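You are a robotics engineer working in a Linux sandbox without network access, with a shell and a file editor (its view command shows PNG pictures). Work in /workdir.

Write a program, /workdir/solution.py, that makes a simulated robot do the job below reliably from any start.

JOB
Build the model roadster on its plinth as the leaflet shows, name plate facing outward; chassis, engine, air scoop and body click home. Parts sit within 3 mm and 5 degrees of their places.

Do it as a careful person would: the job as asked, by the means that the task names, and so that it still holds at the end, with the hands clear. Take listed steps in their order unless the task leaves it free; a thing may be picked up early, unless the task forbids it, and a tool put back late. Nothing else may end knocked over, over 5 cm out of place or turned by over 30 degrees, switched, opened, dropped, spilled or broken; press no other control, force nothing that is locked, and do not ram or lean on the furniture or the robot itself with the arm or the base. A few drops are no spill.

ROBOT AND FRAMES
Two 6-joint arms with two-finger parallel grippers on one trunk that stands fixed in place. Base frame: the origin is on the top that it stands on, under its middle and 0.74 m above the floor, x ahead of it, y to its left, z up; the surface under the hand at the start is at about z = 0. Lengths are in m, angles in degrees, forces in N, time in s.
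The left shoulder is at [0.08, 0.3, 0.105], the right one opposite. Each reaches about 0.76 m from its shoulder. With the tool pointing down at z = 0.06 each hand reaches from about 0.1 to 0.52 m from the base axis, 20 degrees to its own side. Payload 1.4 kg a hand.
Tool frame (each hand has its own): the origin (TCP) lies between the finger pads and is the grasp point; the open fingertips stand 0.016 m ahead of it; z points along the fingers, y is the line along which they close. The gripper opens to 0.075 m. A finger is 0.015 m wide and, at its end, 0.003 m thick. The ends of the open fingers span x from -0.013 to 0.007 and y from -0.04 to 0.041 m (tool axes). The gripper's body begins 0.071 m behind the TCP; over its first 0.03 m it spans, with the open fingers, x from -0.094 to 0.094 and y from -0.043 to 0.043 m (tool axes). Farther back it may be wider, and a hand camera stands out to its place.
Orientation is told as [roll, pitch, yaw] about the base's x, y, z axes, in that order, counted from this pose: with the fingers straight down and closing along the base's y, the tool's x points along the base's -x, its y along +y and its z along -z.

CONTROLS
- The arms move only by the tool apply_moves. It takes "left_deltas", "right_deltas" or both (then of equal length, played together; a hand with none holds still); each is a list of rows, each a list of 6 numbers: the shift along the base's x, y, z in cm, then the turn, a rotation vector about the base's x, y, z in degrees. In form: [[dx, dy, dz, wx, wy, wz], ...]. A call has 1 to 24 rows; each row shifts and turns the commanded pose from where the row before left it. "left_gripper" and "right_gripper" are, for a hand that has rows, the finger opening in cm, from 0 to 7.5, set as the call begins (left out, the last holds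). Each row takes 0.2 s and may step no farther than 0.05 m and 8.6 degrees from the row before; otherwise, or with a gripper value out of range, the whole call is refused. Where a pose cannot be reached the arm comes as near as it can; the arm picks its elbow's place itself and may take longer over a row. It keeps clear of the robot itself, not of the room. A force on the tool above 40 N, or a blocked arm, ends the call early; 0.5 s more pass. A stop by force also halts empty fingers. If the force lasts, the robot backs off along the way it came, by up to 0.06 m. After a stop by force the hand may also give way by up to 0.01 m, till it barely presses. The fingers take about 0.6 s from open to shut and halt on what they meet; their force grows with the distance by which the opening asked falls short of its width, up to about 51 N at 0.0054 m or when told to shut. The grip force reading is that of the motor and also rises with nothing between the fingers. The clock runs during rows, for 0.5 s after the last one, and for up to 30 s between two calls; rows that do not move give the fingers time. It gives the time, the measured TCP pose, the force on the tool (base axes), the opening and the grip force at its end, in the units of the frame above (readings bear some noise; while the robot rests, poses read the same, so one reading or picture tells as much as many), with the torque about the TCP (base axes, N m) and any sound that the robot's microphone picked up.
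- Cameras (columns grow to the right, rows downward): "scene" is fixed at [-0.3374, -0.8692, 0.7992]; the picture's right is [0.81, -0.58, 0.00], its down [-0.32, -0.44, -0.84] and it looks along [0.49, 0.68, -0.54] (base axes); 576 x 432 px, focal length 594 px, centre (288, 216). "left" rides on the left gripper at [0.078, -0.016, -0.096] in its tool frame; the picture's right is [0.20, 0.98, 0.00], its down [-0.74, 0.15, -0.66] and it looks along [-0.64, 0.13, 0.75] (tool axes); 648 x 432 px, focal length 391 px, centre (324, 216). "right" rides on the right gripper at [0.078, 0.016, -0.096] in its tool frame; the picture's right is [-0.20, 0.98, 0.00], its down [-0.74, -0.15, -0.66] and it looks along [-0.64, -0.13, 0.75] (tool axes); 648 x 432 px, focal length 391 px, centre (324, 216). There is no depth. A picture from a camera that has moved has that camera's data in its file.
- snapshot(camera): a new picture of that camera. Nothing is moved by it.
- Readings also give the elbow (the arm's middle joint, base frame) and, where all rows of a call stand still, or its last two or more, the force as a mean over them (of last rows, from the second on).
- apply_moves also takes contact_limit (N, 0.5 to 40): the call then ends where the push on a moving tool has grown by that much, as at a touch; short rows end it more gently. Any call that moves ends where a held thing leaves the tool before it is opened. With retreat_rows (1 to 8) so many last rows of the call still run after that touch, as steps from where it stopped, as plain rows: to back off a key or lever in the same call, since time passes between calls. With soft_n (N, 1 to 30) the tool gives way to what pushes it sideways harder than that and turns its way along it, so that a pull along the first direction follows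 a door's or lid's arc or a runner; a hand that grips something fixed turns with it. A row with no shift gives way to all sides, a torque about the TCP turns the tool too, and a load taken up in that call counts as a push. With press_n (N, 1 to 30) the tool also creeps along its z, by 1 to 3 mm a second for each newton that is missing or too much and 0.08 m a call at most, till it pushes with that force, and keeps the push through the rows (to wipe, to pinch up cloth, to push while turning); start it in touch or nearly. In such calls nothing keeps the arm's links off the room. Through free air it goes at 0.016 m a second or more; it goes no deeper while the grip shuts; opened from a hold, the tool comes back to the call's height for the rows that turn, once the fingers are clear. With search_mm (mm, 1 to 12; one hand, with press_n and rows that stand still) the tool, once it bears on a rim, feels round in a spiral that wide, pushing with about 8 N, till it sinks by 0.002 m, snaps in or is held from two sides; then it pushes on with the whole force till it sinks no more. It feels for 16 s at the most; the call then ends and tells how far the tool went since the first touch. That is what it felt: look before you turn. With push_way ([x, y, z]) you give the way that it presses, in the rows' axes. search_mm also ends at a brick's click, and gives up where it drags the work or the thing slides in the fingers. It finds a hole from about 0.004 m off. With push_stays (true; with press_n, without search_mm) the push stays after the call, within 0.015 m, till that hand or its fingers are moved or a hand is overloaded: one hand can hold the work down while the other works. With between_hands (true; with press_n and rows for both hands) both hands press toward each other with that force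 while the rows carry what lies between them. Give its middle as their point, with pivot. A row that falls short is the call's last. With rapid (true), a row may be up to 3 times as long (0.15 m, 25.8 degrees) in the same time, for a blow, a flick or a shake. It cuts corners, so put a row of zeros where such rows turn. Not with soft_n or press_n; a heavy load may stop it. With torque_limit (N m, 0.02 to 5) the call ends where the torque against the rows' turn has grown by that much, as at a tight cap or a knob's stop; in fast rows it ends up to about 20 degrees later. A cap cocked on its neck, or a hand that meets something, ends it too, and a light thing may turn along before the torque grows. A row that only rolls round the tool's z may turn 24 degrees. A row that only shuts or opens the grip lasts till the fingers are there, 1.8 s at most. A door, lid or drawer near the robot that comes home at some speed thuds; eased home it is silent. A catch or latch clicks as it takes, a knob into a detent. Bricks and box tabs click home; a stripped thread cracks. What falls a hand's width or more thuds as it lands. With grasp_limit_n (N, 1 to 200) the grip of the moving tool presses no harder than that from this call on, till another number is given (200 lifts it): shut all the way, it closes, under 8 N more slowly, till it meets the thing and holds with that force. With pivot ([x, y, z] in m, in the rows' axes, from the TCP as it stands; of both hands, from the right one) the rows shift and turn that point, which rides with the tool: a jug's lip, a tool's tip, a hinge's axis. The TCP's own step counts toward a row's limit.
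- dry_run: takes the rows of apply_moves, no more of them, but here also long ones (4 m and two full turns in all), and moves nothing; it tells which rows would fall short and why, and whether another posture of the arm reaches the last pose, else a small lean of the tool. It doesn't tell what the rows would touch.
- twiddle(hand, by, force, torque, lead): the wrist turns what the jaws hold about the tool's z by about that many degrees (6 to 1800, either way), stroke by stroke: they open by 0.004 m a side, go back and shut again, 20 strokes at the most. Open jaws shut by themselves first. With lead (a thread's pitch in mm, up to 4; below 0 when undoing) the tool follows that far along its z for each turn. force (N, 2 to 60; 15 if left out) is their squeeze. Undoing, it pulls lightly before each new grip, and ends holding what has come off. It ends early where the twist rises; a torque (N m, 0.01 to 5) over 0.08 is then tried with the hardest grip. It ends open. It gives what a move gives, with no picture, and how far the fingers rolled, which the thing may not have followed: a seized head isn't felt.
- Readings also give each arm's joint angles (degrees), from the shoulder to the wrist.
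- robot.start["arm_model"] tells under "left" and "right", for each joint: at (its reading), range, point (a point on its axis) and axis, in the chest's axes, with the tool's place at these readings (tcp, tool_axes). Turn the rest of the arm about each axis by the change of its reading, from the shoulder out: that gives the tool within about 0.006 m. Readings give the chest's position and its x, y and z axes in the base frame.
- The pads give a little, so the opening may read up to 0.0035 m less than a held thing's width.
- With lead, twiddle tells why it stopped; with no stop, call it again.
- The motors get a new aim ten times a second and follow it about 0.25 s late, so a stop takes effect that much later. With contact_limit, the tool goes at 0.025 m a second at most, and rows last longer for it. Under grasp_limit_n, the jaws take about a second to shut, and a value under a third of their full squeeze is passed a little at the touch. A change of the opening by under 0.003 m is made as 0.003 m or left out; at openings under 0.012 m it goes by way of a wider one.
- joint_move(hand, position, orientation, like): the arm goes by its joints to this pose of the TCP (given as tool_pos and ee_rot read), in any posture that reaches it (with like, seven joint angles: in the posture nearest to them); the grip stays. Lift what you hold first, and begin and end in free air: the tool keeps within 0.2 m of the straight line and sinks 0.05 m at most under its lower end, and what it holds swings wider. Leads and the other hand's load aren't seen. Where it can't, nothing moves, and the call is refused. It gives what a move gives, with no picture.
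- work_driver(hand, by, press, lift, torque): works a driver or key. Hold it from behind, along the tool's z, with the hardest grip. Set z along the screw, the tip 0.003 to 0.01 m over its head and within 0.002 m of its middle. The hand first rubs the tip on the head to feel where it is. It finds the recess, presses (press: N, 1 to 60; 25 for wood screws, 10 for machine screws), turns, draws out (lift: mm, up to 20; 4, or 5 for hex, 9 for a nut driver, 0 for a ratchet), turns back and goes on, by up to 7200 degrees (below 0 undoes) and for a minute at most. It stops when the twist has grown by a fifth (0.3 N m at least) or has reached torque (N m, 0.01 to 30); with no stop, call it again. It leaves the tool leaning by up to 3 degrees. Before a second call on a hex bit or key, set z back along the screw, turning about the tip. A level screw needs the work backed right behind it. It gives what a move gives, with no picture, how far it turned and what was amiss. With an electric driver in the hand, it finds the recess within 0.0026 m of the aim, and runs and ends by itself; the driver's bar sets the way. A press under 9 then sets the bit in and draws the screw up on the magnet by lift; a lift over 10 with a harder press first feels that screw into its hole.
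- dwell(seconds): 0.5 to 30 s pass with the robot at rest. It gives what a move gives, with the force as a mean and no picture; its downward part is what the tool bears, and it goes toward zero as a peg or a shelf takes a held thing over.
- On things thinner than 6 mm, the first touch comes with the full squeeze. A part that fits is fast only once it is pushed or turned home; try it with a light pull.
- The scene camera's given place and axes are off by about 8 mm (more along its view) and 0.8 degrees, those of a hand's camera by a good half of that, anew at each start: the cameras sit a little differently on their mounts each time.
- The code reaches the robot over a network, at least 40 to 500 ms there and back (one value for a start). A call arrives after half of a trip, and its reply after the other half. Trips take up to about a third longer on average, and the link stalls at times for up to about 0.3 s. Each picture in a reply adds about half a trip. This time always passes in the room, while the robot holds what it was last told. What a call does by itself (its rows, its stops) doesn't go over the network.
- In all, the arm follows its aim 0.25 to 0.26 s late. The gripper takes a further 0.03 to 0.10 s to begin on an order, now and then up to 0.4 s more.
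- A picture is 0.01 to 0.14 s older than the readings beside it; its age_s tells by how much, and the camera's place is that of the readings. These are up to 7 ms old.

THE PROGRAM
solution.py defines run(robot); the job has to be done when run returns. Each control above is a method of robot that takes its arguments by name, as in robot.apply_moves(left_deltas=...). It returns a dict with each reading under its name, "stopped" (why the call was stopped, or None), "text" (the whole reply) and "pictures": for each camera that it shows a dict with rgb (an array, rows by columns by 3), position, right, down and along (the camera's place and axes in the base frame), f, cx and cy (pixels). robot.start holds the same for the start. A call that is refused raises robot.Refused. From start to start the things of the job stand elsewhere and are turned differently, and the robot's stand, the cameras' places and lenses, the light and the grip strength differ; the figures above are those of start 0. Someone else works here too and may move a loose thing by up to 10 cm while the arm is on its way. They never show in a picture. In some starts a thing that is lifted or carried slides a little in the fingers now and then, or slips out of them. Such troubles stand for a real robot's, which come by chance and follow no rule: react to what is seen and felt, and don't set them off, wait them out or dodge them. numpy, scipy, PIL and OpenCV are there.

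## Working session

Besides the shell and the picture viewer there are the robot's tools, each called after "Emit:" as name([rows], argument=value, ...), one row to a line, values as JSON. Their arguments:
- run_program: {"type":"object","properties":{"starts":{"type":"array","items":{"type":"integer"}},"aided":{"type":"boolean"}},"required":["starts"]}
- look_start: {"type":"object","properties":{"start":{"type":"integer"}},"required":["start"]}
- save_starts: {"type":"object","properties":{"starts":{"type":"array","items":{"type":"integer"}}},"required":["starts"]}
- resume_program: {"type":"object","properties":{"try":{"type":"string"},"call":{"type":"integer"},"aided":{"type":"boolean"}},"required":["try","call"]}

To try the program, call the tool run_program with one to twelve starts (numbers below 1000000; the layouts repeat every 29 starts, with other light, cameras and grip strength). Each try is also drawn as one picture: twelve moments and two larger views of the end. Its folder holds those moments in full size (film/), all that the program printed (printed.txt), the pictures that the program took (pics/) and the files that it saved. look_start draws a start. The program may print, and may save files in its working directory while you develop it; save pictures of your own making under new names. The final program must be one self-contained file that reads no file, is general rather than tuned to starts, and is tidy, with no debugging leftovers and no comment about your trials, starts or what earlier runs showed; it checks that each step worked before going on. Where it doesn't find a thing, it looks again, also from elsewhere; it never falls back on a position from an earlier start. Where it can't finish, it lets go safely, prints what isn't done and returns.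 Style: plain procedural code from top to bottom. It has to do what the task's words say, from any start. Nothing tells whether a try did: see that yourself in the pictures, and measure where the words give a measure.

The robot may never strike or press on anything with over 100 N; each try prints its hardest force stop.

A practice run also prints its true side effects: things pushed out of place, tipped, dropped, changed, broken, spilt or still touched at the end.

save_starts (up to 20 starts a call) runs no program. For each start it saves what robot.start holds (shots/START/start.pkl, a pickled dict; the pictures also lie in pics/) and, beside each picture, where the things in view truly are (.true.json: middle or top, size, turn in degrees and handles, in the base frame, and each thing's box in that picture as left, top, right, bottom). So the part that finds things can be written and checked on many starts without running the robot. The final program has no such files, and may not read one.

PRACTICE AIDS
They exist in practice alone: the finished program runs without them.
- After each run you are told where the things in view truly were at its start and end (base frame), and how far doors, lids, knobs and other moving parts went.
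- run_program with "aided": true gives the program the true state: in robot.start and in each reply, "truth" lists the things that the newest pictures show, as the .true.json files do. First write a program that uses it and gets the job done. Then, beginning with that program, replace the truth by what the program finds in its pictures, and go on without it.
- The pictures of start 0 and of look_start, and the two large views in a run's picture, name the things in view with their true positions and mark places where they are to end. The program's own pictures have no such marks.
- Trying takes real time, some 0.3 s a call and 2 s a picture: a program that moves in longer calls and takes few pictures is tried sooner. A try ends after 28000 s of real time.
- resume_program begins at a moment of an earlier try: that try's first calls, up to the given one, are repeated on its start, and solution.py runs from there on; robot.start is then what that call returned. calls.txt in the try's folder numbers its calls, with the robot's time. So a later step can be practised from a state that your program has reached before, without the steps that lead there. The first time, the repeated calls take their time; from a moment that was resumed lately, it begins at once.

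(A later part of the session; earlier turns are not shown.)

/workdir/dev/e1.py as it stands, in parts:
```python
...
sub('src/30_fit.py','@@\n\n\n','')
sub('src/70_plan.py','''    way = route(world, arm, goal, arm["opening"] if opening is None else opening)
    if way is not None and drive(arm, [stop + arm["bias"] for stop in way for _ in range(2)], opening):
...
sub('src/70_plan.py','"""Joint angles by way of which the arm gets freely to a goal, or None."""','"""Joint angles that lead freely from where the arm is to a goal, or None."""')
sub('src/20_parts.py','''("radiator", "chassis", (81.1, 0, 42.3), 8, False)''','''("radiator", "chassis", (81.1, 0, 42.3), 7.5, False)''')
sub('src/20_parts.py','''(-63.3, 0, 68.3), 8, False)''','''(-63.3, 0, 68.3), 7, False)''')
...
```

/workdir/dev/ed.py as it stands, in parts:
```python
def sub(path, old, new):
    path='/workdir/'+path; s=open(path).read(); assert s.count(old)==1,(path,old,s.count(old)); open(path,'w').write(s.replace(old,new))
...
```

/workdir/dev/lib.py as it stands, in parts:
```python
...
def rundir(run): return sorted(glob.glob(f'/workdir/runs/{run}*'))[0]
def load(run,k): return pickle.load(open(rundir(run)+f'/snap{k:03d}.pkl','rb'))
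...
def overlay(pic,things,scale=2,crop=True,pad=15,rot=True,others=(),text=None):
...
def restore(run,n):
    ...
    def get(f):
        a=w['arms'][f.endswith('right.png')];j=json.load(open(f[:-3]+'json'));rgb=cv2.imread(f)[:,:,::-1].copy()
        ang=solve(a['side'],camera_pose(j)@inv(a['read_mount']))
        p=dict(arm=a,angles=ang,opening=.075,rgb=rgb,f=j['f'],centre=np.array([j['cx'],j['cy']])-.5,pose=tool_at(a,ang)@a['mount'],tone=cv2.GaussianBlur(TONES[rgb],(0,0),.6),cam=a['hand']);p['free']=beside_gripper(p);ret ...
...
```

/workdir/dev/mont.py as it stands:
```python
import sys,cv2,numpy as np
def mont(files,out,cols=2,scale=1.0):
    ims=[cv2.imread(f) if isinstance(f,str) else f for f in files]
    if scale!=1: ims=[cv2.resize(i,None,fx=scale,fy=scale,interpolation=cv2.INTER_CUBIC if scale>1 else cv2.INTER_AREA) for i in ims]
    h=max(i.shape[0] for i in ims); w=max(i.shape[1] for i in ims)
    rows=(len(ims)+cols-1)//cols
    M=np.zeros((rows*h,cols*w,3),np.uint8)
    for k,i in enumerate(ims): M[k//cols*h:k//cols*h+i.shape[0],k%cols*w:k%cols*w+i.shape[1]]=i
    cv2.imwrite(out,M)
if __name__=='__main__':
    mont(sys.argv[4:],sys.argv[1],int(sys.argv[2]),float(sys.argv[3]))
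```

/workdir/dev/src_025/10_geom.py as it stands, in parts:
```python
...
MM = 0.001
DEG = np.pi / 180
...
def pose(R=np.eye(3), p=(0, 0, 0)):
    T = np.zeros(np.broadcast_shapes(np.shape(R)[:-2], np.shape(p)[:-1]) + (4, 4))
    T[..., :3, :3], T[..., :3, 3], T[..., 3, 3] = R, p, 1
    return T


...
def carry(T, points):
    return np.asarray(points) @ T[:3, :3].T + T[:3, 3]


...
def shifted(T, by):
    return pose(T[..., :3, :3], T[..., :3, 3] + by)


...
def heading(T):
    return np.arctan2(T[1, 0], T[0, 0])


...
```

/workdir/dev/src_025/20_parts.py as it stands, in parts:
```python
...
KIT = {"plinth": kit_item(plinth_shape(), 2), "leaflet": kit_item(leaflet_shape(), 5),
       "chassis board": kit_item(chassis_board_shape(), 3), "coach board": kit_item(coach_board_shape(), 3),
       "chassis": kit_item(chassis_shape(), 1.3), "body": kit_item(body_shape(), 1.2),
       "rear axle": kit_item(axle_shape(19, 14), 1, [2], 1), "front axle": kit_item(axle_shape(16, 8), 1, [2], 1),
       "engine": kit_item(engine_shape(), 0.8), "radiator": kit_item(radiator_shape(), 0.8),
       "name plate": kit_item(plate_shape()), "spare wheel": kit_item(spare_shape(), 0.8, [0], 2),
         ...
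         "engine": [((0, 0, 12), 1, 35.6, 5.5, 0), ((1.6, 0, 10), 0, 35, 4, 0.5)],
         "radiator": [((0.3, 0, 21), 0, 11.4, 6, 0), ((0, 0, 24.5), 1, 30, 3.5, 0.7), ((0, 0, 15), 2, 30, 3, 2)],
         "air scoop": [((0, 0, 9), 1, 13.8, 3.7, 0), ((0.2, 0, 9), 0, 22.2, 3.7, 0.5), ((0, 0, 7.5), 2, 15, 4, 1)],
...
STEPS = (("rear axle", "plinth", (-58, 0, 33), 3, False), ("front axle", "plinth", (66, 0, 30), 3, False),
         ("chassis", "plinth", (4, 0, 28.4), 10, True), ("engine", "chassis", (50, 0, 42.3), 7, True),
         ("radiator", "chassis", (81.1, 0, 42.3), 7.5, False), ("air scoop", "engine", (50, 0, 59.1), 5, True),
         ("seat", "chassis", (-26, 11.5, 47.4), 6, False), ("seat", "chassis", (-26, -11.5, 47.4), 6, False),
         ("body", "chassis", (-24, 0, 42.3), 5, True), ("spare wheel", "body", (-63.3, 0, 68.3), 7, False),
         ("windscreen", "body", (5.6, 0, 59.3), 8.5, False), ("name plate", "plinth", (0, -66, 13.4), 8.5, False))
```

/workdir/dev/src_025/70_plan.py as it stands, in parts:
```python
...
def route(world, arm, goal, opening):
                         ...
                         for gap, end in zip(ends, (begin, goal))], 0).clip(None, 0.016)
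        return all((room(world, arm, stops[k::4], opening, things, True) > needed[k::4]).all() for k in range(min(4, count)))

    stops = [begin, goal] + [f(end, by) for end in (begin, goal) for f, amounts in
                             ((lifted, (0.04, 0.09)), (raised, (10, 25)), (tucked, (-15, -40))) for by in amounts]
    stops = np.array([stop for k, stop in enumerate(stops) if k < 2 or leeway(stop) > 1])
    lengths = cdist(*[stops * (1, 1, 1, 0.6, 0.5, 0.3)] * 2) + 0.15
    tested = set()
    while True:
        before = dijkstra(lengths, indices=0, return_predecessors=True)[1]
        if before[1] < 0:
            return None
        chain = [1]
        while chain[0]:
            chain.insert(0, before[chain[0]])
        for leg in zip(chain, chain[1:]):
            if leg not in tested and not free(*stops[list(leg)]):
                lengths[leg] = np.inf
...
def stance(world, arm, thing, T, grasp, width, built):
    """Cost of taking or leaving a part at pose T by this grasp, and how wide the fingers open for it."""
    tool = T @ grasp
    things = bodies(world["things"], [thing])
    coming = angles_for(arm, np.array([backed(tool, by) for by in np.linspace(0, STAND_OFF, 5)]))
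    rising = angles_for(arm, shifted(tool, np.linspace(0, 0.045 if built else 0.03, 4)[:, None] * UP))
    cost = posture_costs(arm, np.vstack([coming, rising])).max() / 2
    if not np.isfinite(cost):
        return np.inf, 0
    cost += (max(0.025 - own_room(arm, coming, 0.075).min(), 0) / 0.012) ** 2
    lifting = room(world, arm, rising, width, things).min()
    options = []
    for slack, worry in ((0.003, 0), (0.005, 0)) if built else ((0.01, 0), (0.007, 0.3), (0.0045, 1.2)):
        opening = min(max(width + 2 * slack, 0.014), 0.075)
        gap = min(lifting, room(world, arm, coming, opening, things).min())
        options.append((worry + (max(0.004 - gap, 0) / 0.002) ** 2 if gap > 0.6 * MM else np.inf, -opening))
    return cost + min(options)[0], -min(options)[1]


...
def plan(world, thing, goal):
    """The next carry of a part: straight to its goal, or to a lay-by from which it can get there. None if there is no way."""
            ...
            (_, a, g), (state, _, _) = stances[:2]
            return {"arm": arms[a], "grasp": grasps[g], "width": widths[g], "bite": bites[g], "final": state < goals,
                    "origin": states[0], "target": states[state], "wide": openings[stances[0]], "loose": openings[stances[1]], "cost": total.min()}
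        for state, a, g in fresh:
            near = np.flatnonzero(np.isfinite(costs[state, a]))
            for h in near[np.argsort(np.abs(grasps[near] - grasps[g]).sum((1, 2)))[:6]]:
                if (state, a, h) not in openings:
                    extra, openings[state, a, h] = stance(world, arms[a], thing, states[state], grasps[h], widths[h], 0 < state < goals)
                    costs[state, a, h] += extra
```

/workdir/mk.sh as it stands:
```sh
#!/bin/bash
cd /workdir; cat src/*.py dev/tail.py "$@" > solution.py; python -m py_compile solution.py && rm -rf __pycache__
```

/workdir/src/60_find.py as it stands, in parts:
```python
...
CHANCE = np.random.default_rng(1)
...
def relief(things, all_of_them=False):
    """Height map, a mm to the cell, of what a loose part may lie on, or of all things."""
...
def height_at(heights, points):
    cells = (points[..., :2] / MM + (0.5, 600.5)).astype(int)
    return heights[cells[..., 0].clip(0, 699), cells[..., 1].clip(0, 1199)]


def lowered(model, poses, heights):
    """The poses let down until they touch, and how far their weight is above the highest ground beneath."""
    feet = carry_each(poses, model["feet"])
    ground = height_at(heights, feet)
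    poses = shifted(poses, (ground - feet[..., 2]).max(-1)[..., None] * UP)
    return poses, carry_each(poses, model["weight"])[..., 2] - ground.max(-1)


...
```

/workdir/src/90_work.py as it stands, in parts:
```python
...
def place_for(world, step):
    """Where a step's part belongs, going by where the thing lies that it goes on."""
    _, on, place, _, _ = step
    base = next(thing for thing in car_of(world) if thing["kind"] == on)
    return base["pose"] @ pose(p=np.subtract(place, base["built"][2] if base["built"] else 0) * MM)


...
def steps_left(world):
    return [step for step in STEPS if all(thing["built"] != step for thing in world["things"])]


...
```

View /tmp/a.png

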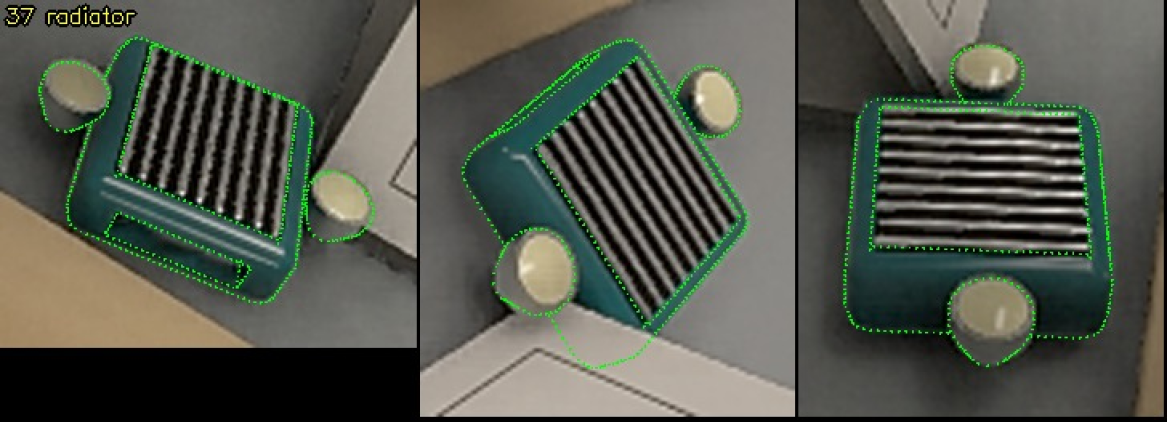

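```bash
cd /workdir/dev && cat > t2.py <<'E'
from lib import *
run_,n=sys.argv[1],int(sys.argv[2]);d,w,pics=restore(run_,n)
th=[t for t in w['things'] if t['kind']==d['kind'] and not t['built']][0];th['pose']=d['T']
ims=[overlay(p,[(t['model'],t['pose']) for t in w['things'] if t['kind'] in('leaflet','chassis board','radiator')],scale=1,crop=False) for p in pics]
cv2.imwrite('/tmp/a.png',np.vstack([np.hstack(ims[:2]),np.hstack([ims[2],cv2.resize(cv2.imread(rundir(run_)+'/end.jpg'),(648,432))])]))
for t in w['things']: print(t['kind'],(t['pose'][:3,3]/MM).round(),round(heading(t['pose'])/DEG,1))
E
python t2.py 025_start18 37; python - <<'E'
import json,glob
for f in glob.glob('/workdir/shots/18/pics/*scene*.true.json'):
    for t in json.load(open(f))['things']: print(t['name'],t['centre'],t['size'],t['yaw'],t['tilt'])
E
```

```text
chassis board [369. 343.  -0.] -89.7
coach board [ 352. -211.   -0.] -77.9
plinth [358.  79.  -0.] -163.7
leaflet [517.  39.   0.] 1.2
chassis [354.  78.  28.] -163.7
rear axle [413.  96.  33.] -163.7
front axle [294.  61.  30.] -163.7
engine [310.  65.  42.] -163.7
body [ 284. -239.    6.] -82.3
radiator [487. 263.   6.] -166.2
name plate [ 440. -243.    7.] -77.9
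spare wheel [ 371. -273.   10.] -77.8
seat [ 471. -230.    6.] 17.6
seat [391. -94.   6.] 26.5
windscreen [ 418. -140.    7.] -168.1
air scoop [250. 381.   1.] 87.8
model plinth [0.364, 0.084, 0.019] [0.23, 0.135, 0.038] -164.0 0
thin-tyred axle [0.386, 0.404, 0.022] [0.032, 0.081, 0.032] 0.0 3
fat-tyred axle [0.384, 0.28, 0.025] [0.038, 0.093, 0.038] 0.0 2
model radiator [0.511, 0.263, 0.006] [0.012, 0.047, 0.03] 12.0 90
bucket seat [0.473, -0.234, 0.022] [0.027, 0.02, 0.032] 18.0 0
spare wheel [0.377, -0.276, 0.015] [0.03, 0.03, 0.009] -78.0 0
model windscreen [0.424, -0.143, 0.02] [0.004, 0.048, 0.028] -168.0 0
name plate [0.445, -0.246, 0.019] [0.054, 0.004, 0.026] -78.0 0
model chassis [0.31, 0.336, 0.019] [0.176, 0.05, 0.025] -90.0 0
model engine [0.495, 0.405, 0.016] [0.035, 0.036, 0.022] -162.0 15
air scoop [0.262, 0.378, 0.008] [0.022, 0.014, 0.015] 86.0 0
roadster body [0.291, -0.236, 0.023] [0.112, 0.058, 0.034] -83.0 0
chassis parts board [0.38, 0.34, 0.005] [0.24, 0.22, 0.009] -90.0 0
coach parts board [0.359, -0.213, 0.008] [0.22, 0.22, 0.016] -78.0 0Traceback (most recent call last):
  File "<stdin>", line 3, in <module>
KeyError: 'size'
```

View /tmp/a.png

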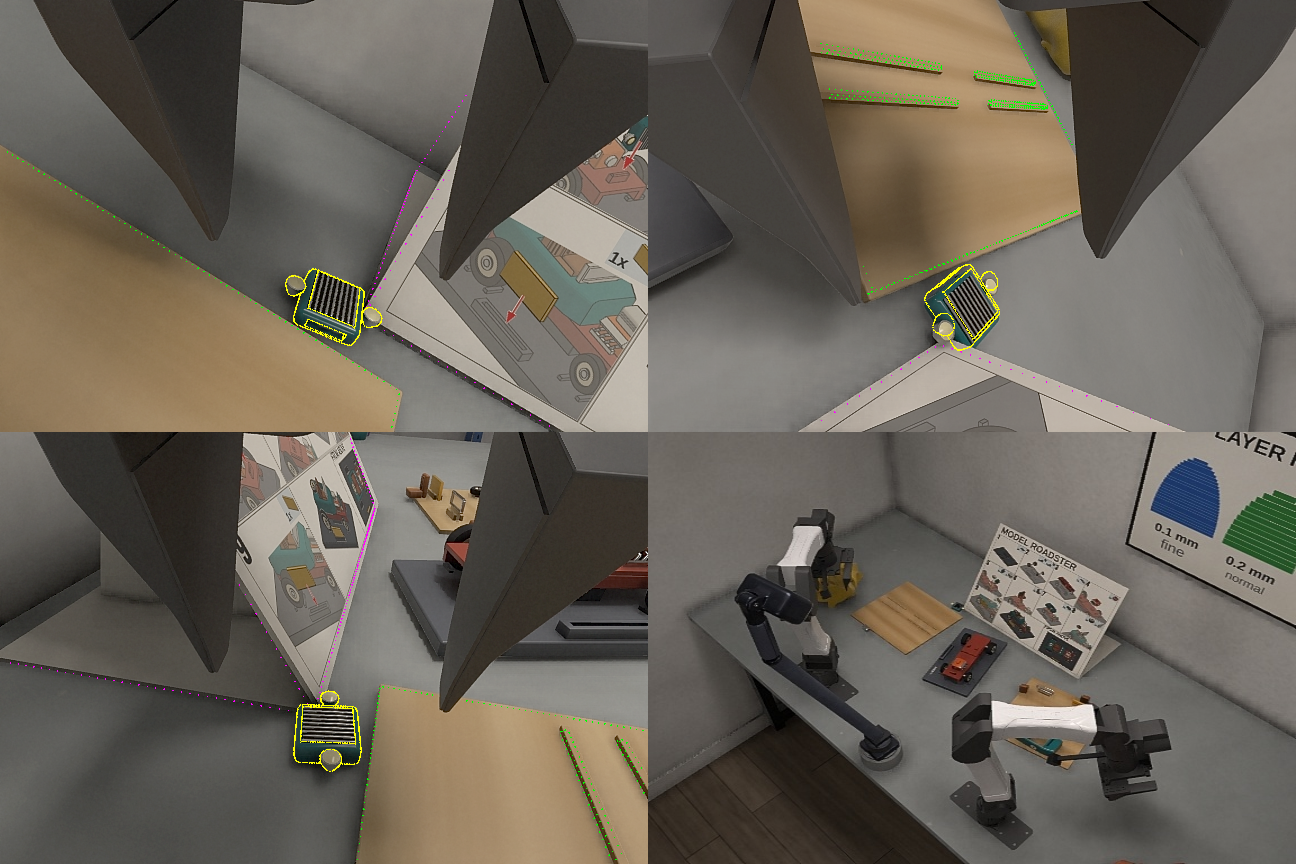

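```bash
cd /workdir/dev && cat > t3.py <<'E'
from lib import *
for rd in sorted(glob.glob('/workdir/runs/025*')):
    s=int(rd.split('start')[1]);tr={}
    for f in glob.glob(f'/workdir/shots/{s}/pics/*.true.json'):
        for t in json.load(open(f))['things']: tr[t['name']]=t
    d=pickle.load(open(rd+'/o/001.pkl','rb'));th={t['kind']:t for t in d['things']}
    L=tr.get('roadster leaflet')
    if L is None: print(s,[k for k in tr if 'leaf' in k]);continue
    off=np.mean([carry(th[k]['pose'],KIT[k]['middle'])-tr[n]['centre'] for k,n in(('plinth','model plinth'),('coach board','coach parts board'),('chassis board','chassis parts board'))],0)
    print(s,L['centre'],L['size'],L['yaw'],((carry(th['leaflet']['pose'],KIT['leaflet']['middle'])-L['centre']-off)/MM).round(1),round(heading(th['leaflet']['pose'])/DEG,1),(off/MM).round(1))
E
python t3.py; grep -l leaflet ../shots/18/pics/*.true.json
```

```text
0 []
10 [0.621, 0.053, 0.133] [0.42, 0.193, 0.265] -90.0 [ 4.8 -5.4 -0.1] -1.2 [-12.8  -3.   -0.7]
17 [0.517, 0.058, 0.133] [0.42, 0.193, 0.265] -91.0 [ 2.2 -0.8  0.4] -1.2 [ 4.9  4.1 -0.8]
18 [0.616, 0.039, 0.133] [0.42, 0.193, 0.265] -89.0 [ 5.2 -0.5 -0. ] 1.2 [-8.2  2.6 -0.7]
2 [0.569, 0.088, 0.133] [0.42, 0.193, 0.265] -91.0 [3.3 3.7 0.4] 0.3 [ 0.2  5.3 -0.7]
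21 []
22 [0.57, 0.07, 0.133] [0.42, 0.193, 0.265] -90.0 [2.9 1.4 0.4] 0.4 [-4.3  1.3 -0.8]
25 []
3 []
9 []
../shots/18/pics/000_left.true.json
../shots/18/pics/000_right.true.json
../shots/18/pics/000_scene.true.json
```

```bash
cd /workdir/dev && cat > /tmp/e.py <<'E'
from ed import *
sub('src/20_parts.py','''((0, 0, 24.5), 1, 30, 3.5, 0.7), ((0, 0, 15), 2, 30, 3, 2)],''','''((0, 0, 24.5), 1, 30, 3.5, 0.7), ((0, 0, 15), 2, 30, 3, 2),
                      ((0, 7, 15), 2, 30, 3, 3), ((0, -7, 15), 2, 30, 3, 3), ((0, 0, 15), 2, 30, -1, 5)],''')
sub('src/70_plan.py','''((0.01, 0), (0.007, 0.3), (0.0045, 1.2))''','''((0.01, 0), (0.007, 0.3), (0.0045, 1.2), (0.003, 3))''')
E
PYTHONPATH=. python /tmp/e.py; cat > p6.py <<'E'
from lib import *
import time
run_,n=sys.argv[1],int(sys.argv[2]);d,w,pics=restore(run_,n)
th=[t for t in w['things'] if t['kind']==d['kind'] and not t['built']][0];th['pose']=d['T']
step=[s for s in STEPS if s[0]==d['kind']][-1];goal=place_for(w,step)
P0=th['pose'];L0=w['things'][3]['pose']
for k in range(8):
    th['pose']=shifted(P0,np.r_[CHANCE.normal(size=2)*1.0*MM,0]);w['things'][3]['pose']=shifted(L0,(0,k%2*.005,0))
    t=time.time();leg=plan(w,th,goal)
    if leg is None: print('none');continue
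    G=leg['grasp'];tip=carry(G,(0,0,.016))/MM
    print(leg['arm']['hand'],leg['final'],round(leg['cost'],1),'tip',tip.round(1),'y',G[:3,1].round(1),'z',G[:3,2].round(2),'wide',leg['wide'],round(time.time()-t,1))
E
python p6.py 025_start18 37
```

```text
left False 25.3 tip [-3.  7. 15.] y [ 0.  0. -1.] z [-1.  0.  0.] wide 0.039 7.4
left False 21.7 tip [-3.  0. 15.] y [ 0.  0. -1.] z [-1.  0.  0.] wide 0.039 5.9
left False 23.9 tip [ 1. -0. 15.] y [ 0.  0. -1.] z [-1.  0.  0.] wide 0.05 5.7
left False 23.5 tip [-3.  7. 15.] y [ 0.  0. -1.] z [-1.  0.  0.] wide 0.039 5.9
left False 28.2 tip [ 1.  -0.3 15. ] y [0. 0. 1.] z [-0.97  0.26  0.  ] wide 0.036 7.7
left False 24.1 tip [-3.   7.4 15. ] y [ 0.  0. -1.] z [-0.99  0.13  0.  ] wide 0.039 6.0
left False 23.6 tip [-3.  7. 15.] y [ 0.  0. -1.] z [-1.  0.  0.] wide 0.039 5.5
left False 28.2 tip [ 1.  -0.3 15. ] y [0. 0. 1.] z [-0.97  0.26  0.  ] wide 0.036 7.3
```

```bash
cd /workdir/dev && cat > p7.py <<'E'
from lib import *
import time
# random drops: p7.py run dumpno count kinds...
rng=np.random.default_rng(int(os.environ.get('SEED',0)))
run_,count=sys.argv[1],int(sys.argv[2])
for kind in sys.argv[3:]:
    n=next(int(f[-7:-4]) for f in sorted(glob.glob(rundir(run_)+'/o/*.pkl')) if (e:=pickle.load(open(f,'rb')))['tag']=='inspect' and e['kind']==kind)
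    d,w,pics=restore(run_,n)
    th=[t for t in w['things'] if t['kind']==kind and not t['built']][0];m=th['model']
    step=[s for s in steps_left(w) if s[0]==kind][0];goal=place_for(w,step);src=d['T'][:3,3].copy()
    others=[t for t in w['things'] if t is not th];H=relief(others,True);line=''
    for k in range(count):
        for _ in range(200):
            r=rng.integers(len(m['rests']));R=rz(rng.uniform(0,7))@m['rests'][r]
            p=src+(goal[:3,3]-src)*rng.uniform()+rng.normal(size=3)*.03;p[2]=0
            T=lowered(m,pose(R,p-R@m['middle'])[None],H)[0][0]
            g=height_at(H,carry(T,m['feet']))
            if np.ptp(g)<MM and g.max()<.016: break
        th['pose']=T;t0=time.time();leg=plan(w,th,goal)
        line+=f" r{r}z{g.max()/MM:.0f}:"+('NONE%s'%(p[:2]/MM).round().astype(int).tolist() if leg is None else f"{leg['cost']:.0f}"+('' if leg['final'] else '~'))
    print(kind,len(m['rests']),line,flush=True)
E
(time python p7.py 025_start10 8 "rear axle" "front axle" chassis engine radiator "air scoop") > /tmp/o1 2>&1 & (time python p7.py 025_start10 8 seat body "spare wheel" windscreen "name plate") > /tmp/o2 2>&1; wait; cat /tmp/o1 /tmp/o2
```

```text
Still running in the background as job /tmp/bash_jobs.1000/61b5683b74d9 (pid 11824).
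```

```bash
cat /tmp/o1 /tmp/o2; free -m; ps aux | grep p7 | head
```

```text
rear axle 2  r1z6:5 r1z0:6 r1z0:6 r1z6:5 r1z0:5 r1z0:6 r0z0:0 r0z0:0
front axle 2  r1z6:6 r1z0:6 r0z0:0 r1z0:6 r1z6:5 r1z0:6 r0z0:0 r1z6:5
chassis 4  r2z0:NONE[266, 166] r1z0:NONE[212, 289] r2z0:NONE[244, 189] r1z0:NONE[291, 195] r2z0:NONE[227, 183] r1z0:NONE[201, 283] r1z0:NONE[233, 262] r3z0:NONE[227, 225]
engine 12  r10z0:27~ r0z0:3 r10z6:30~ r0z0:0 r9z0:33~ r4z6:14 r9z6:34~ r1z0:NONE[477, 190]
radiator 6  r0z0:6~ r0z0:1 r0z0:3 r0z0:3 r5z0:NONE[446, 71] r3z0:37~ r3z0:42~ r1z0:18~
air scoop 6  r3z0:11 r1z0:13~ r1z6:13~ r5z6:17~ r4z0:NONE[277, 152] r4z6:NONE[346, 253] r1z6:13~ r4z6:NONE[284, 363]

real	7m38.325s
user	7m33.428s
sys	0m0.219s
seat 5  r0z0:1 r2z0:8 r0z0:0 r0z15:NONE[326, 34] r1z6:21~ r3z0:14~ r0z0:1 r4z0:NONE[331, -39]
body 6  r4z0:10~ r4z0:10~ r3z0:NONE[214, -110] r3z0:NONE[171, -54] r2z0:NONE[214, -123] r4z0:10~ r2z0:NONE[223, -115] r2z0:NONE[280, -49]
               total        used        free      shared  buff/cache   available
Mem:            3984         494        3382          13         355        3490
Swap:              0           0           0
agent    12646  0.0  0.0   4320  2672 ?        S    02:22   0:00 grep p7
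```

```bash
kill -- -$(cat /tmp/bash_jobs.1000/61b5683b74d9/pid); cd /workdir/dev && cat > /tmp/e.py <<'E'
from ed import *
sub('src/70_plan.py','''    while True:
        onward, target = costs[1:goals].min(0)''','''    for _ in range(300):
        onward, target = costs[1:goals].min(0)''')
sub('src/70_plan.py','''                    costs[state, a, h] += extra
''','''                    costs[state, a, h] += extra
    return None
''')
E
PYTHONPATH=. python /tmp/e.py; cat s6.py; cat ../sm.py
```

```text
from lib import *
# load picture with load and car drawn, zoomed about the load
ims=[]
for a in sys.argv[1:]:
    r,n=a.split(':');n=int(n);d,w,pics=restore(r,n);p=pics[0];m=KIT[d['kind']]
    d2,w2,_=restore(r,n+1);D=d2['T']@inv(w2['plinth']['pose']);car=[(t['model'],D@t['pose']) for t in car_of(w2)]
    A=project(p,carry(d['T'],m['corners']))[0];c=A.mean(0);h=max(np.ptp(A,axis=0).max()*.6+25,60)
    x0,y0=(c-h-[0,15]).clip(0).astype(int);x1,y1=(c+h-[0,15]).astype(int);S=7*60/h*.6
    for draw_ in (0,1):
        im=cv2.resize((255*(p['rgb'][y0:y1,x0:x1,::-1]/255.)**.6).astype(np.uint8),None,fx=S,fy=S,interpolation=cv2.INTER_CUBIC)
        al=[(m,d['T'])]+car
        for k,(mm,T) in enumerate(al if draw_ else []):
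            for u,v in (project(p,carry(T,mm['edge'][outline(p,mm,T,al,3000)]))[0]-[x0,y0]+.5)*S-.5: cv2.circle(im,(int(u*16),int(v*16)),10,(0,255,0) if k==0 else (255,255,0),-1,cv2.LINE_8,4)
        ims.append(cv2.rotate(im,cv2.ROTATE_180))
mont(ims,'/tmp/m.png',4)
import sys,glob,re
for r in sys.argv[1:]:
  for d in sorted(glob.glob(f'/workdir/runs/{r}*')):
    out=[];cur=''
    for l in open(d+'/log.txt'):
        m=re.match(r'\[(\d+) (\d+)s\] (.*)',l)
        if not m: cur+=' ?'+l.strip()[:80];continue
        c,t,x=m.groups();x=x.strip()
        if x.startswith('survey'): cur+='S'
        elif x.startswith('inspect'): cur+='i'
        elif x.startswith('PLAN'): cur+='[none]' if 'none' in x else '['+('L' if ' left ' in x else 'R')+('~' if 'lay-by' in x else '')+re.search(r'width (\d+)',x)[1]+' '+'/'.join(re.search(r'tilt (\d+) (\d+)',x).groups())+']'
        elif x.startswith('gripped'): cur+='g'
        elif x.startswith('hover'): cur+='v'
        elif x.startswith('load2'): cur+='+'
        elif x.startswith('down') and int(x.split()[2]): cur+='w' if int(x.split()[2])<100 else 'r'
        elif x.startswith('check'): cur+='c'
        elif x.startswith('OFF'): cur+='<'+x+'>'
        elif x.startswith('!!'):
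            x=re.sub(r"'stops so far[^']*',? ?",'',x).replace(', ]',']')
            if x.endswith("[] None") or 'every row is in' in x: continue
            cur+='*' if x.endswith("snap'] None") else '{'+c+' '+x[4:60]+'}'
        elif x.startswith('DONE'): out.append(f'{x[5:9]}@{c}:{cur}');cur=''
        elif x.startswith('END'): out.append(f'{cur} END {c}c {x[4:]}p {t}s')
        elif x.startswith(('CAPPED','Trace')): cur+=x[:6]
    print(d.split('/')[-1],' '.join(out))
```

```bash
cd /workdir && ./mk.sh && python -c "import ast;ast.parse(open('solution.py').read())" && rm -rf dev/src_026 && cp -r src dev/src_026; df -h /workdir | tail -1; du -sh runs
```

```text
/dev/vda        252G  5.8G   76G   8% /
4.2G	runs
```

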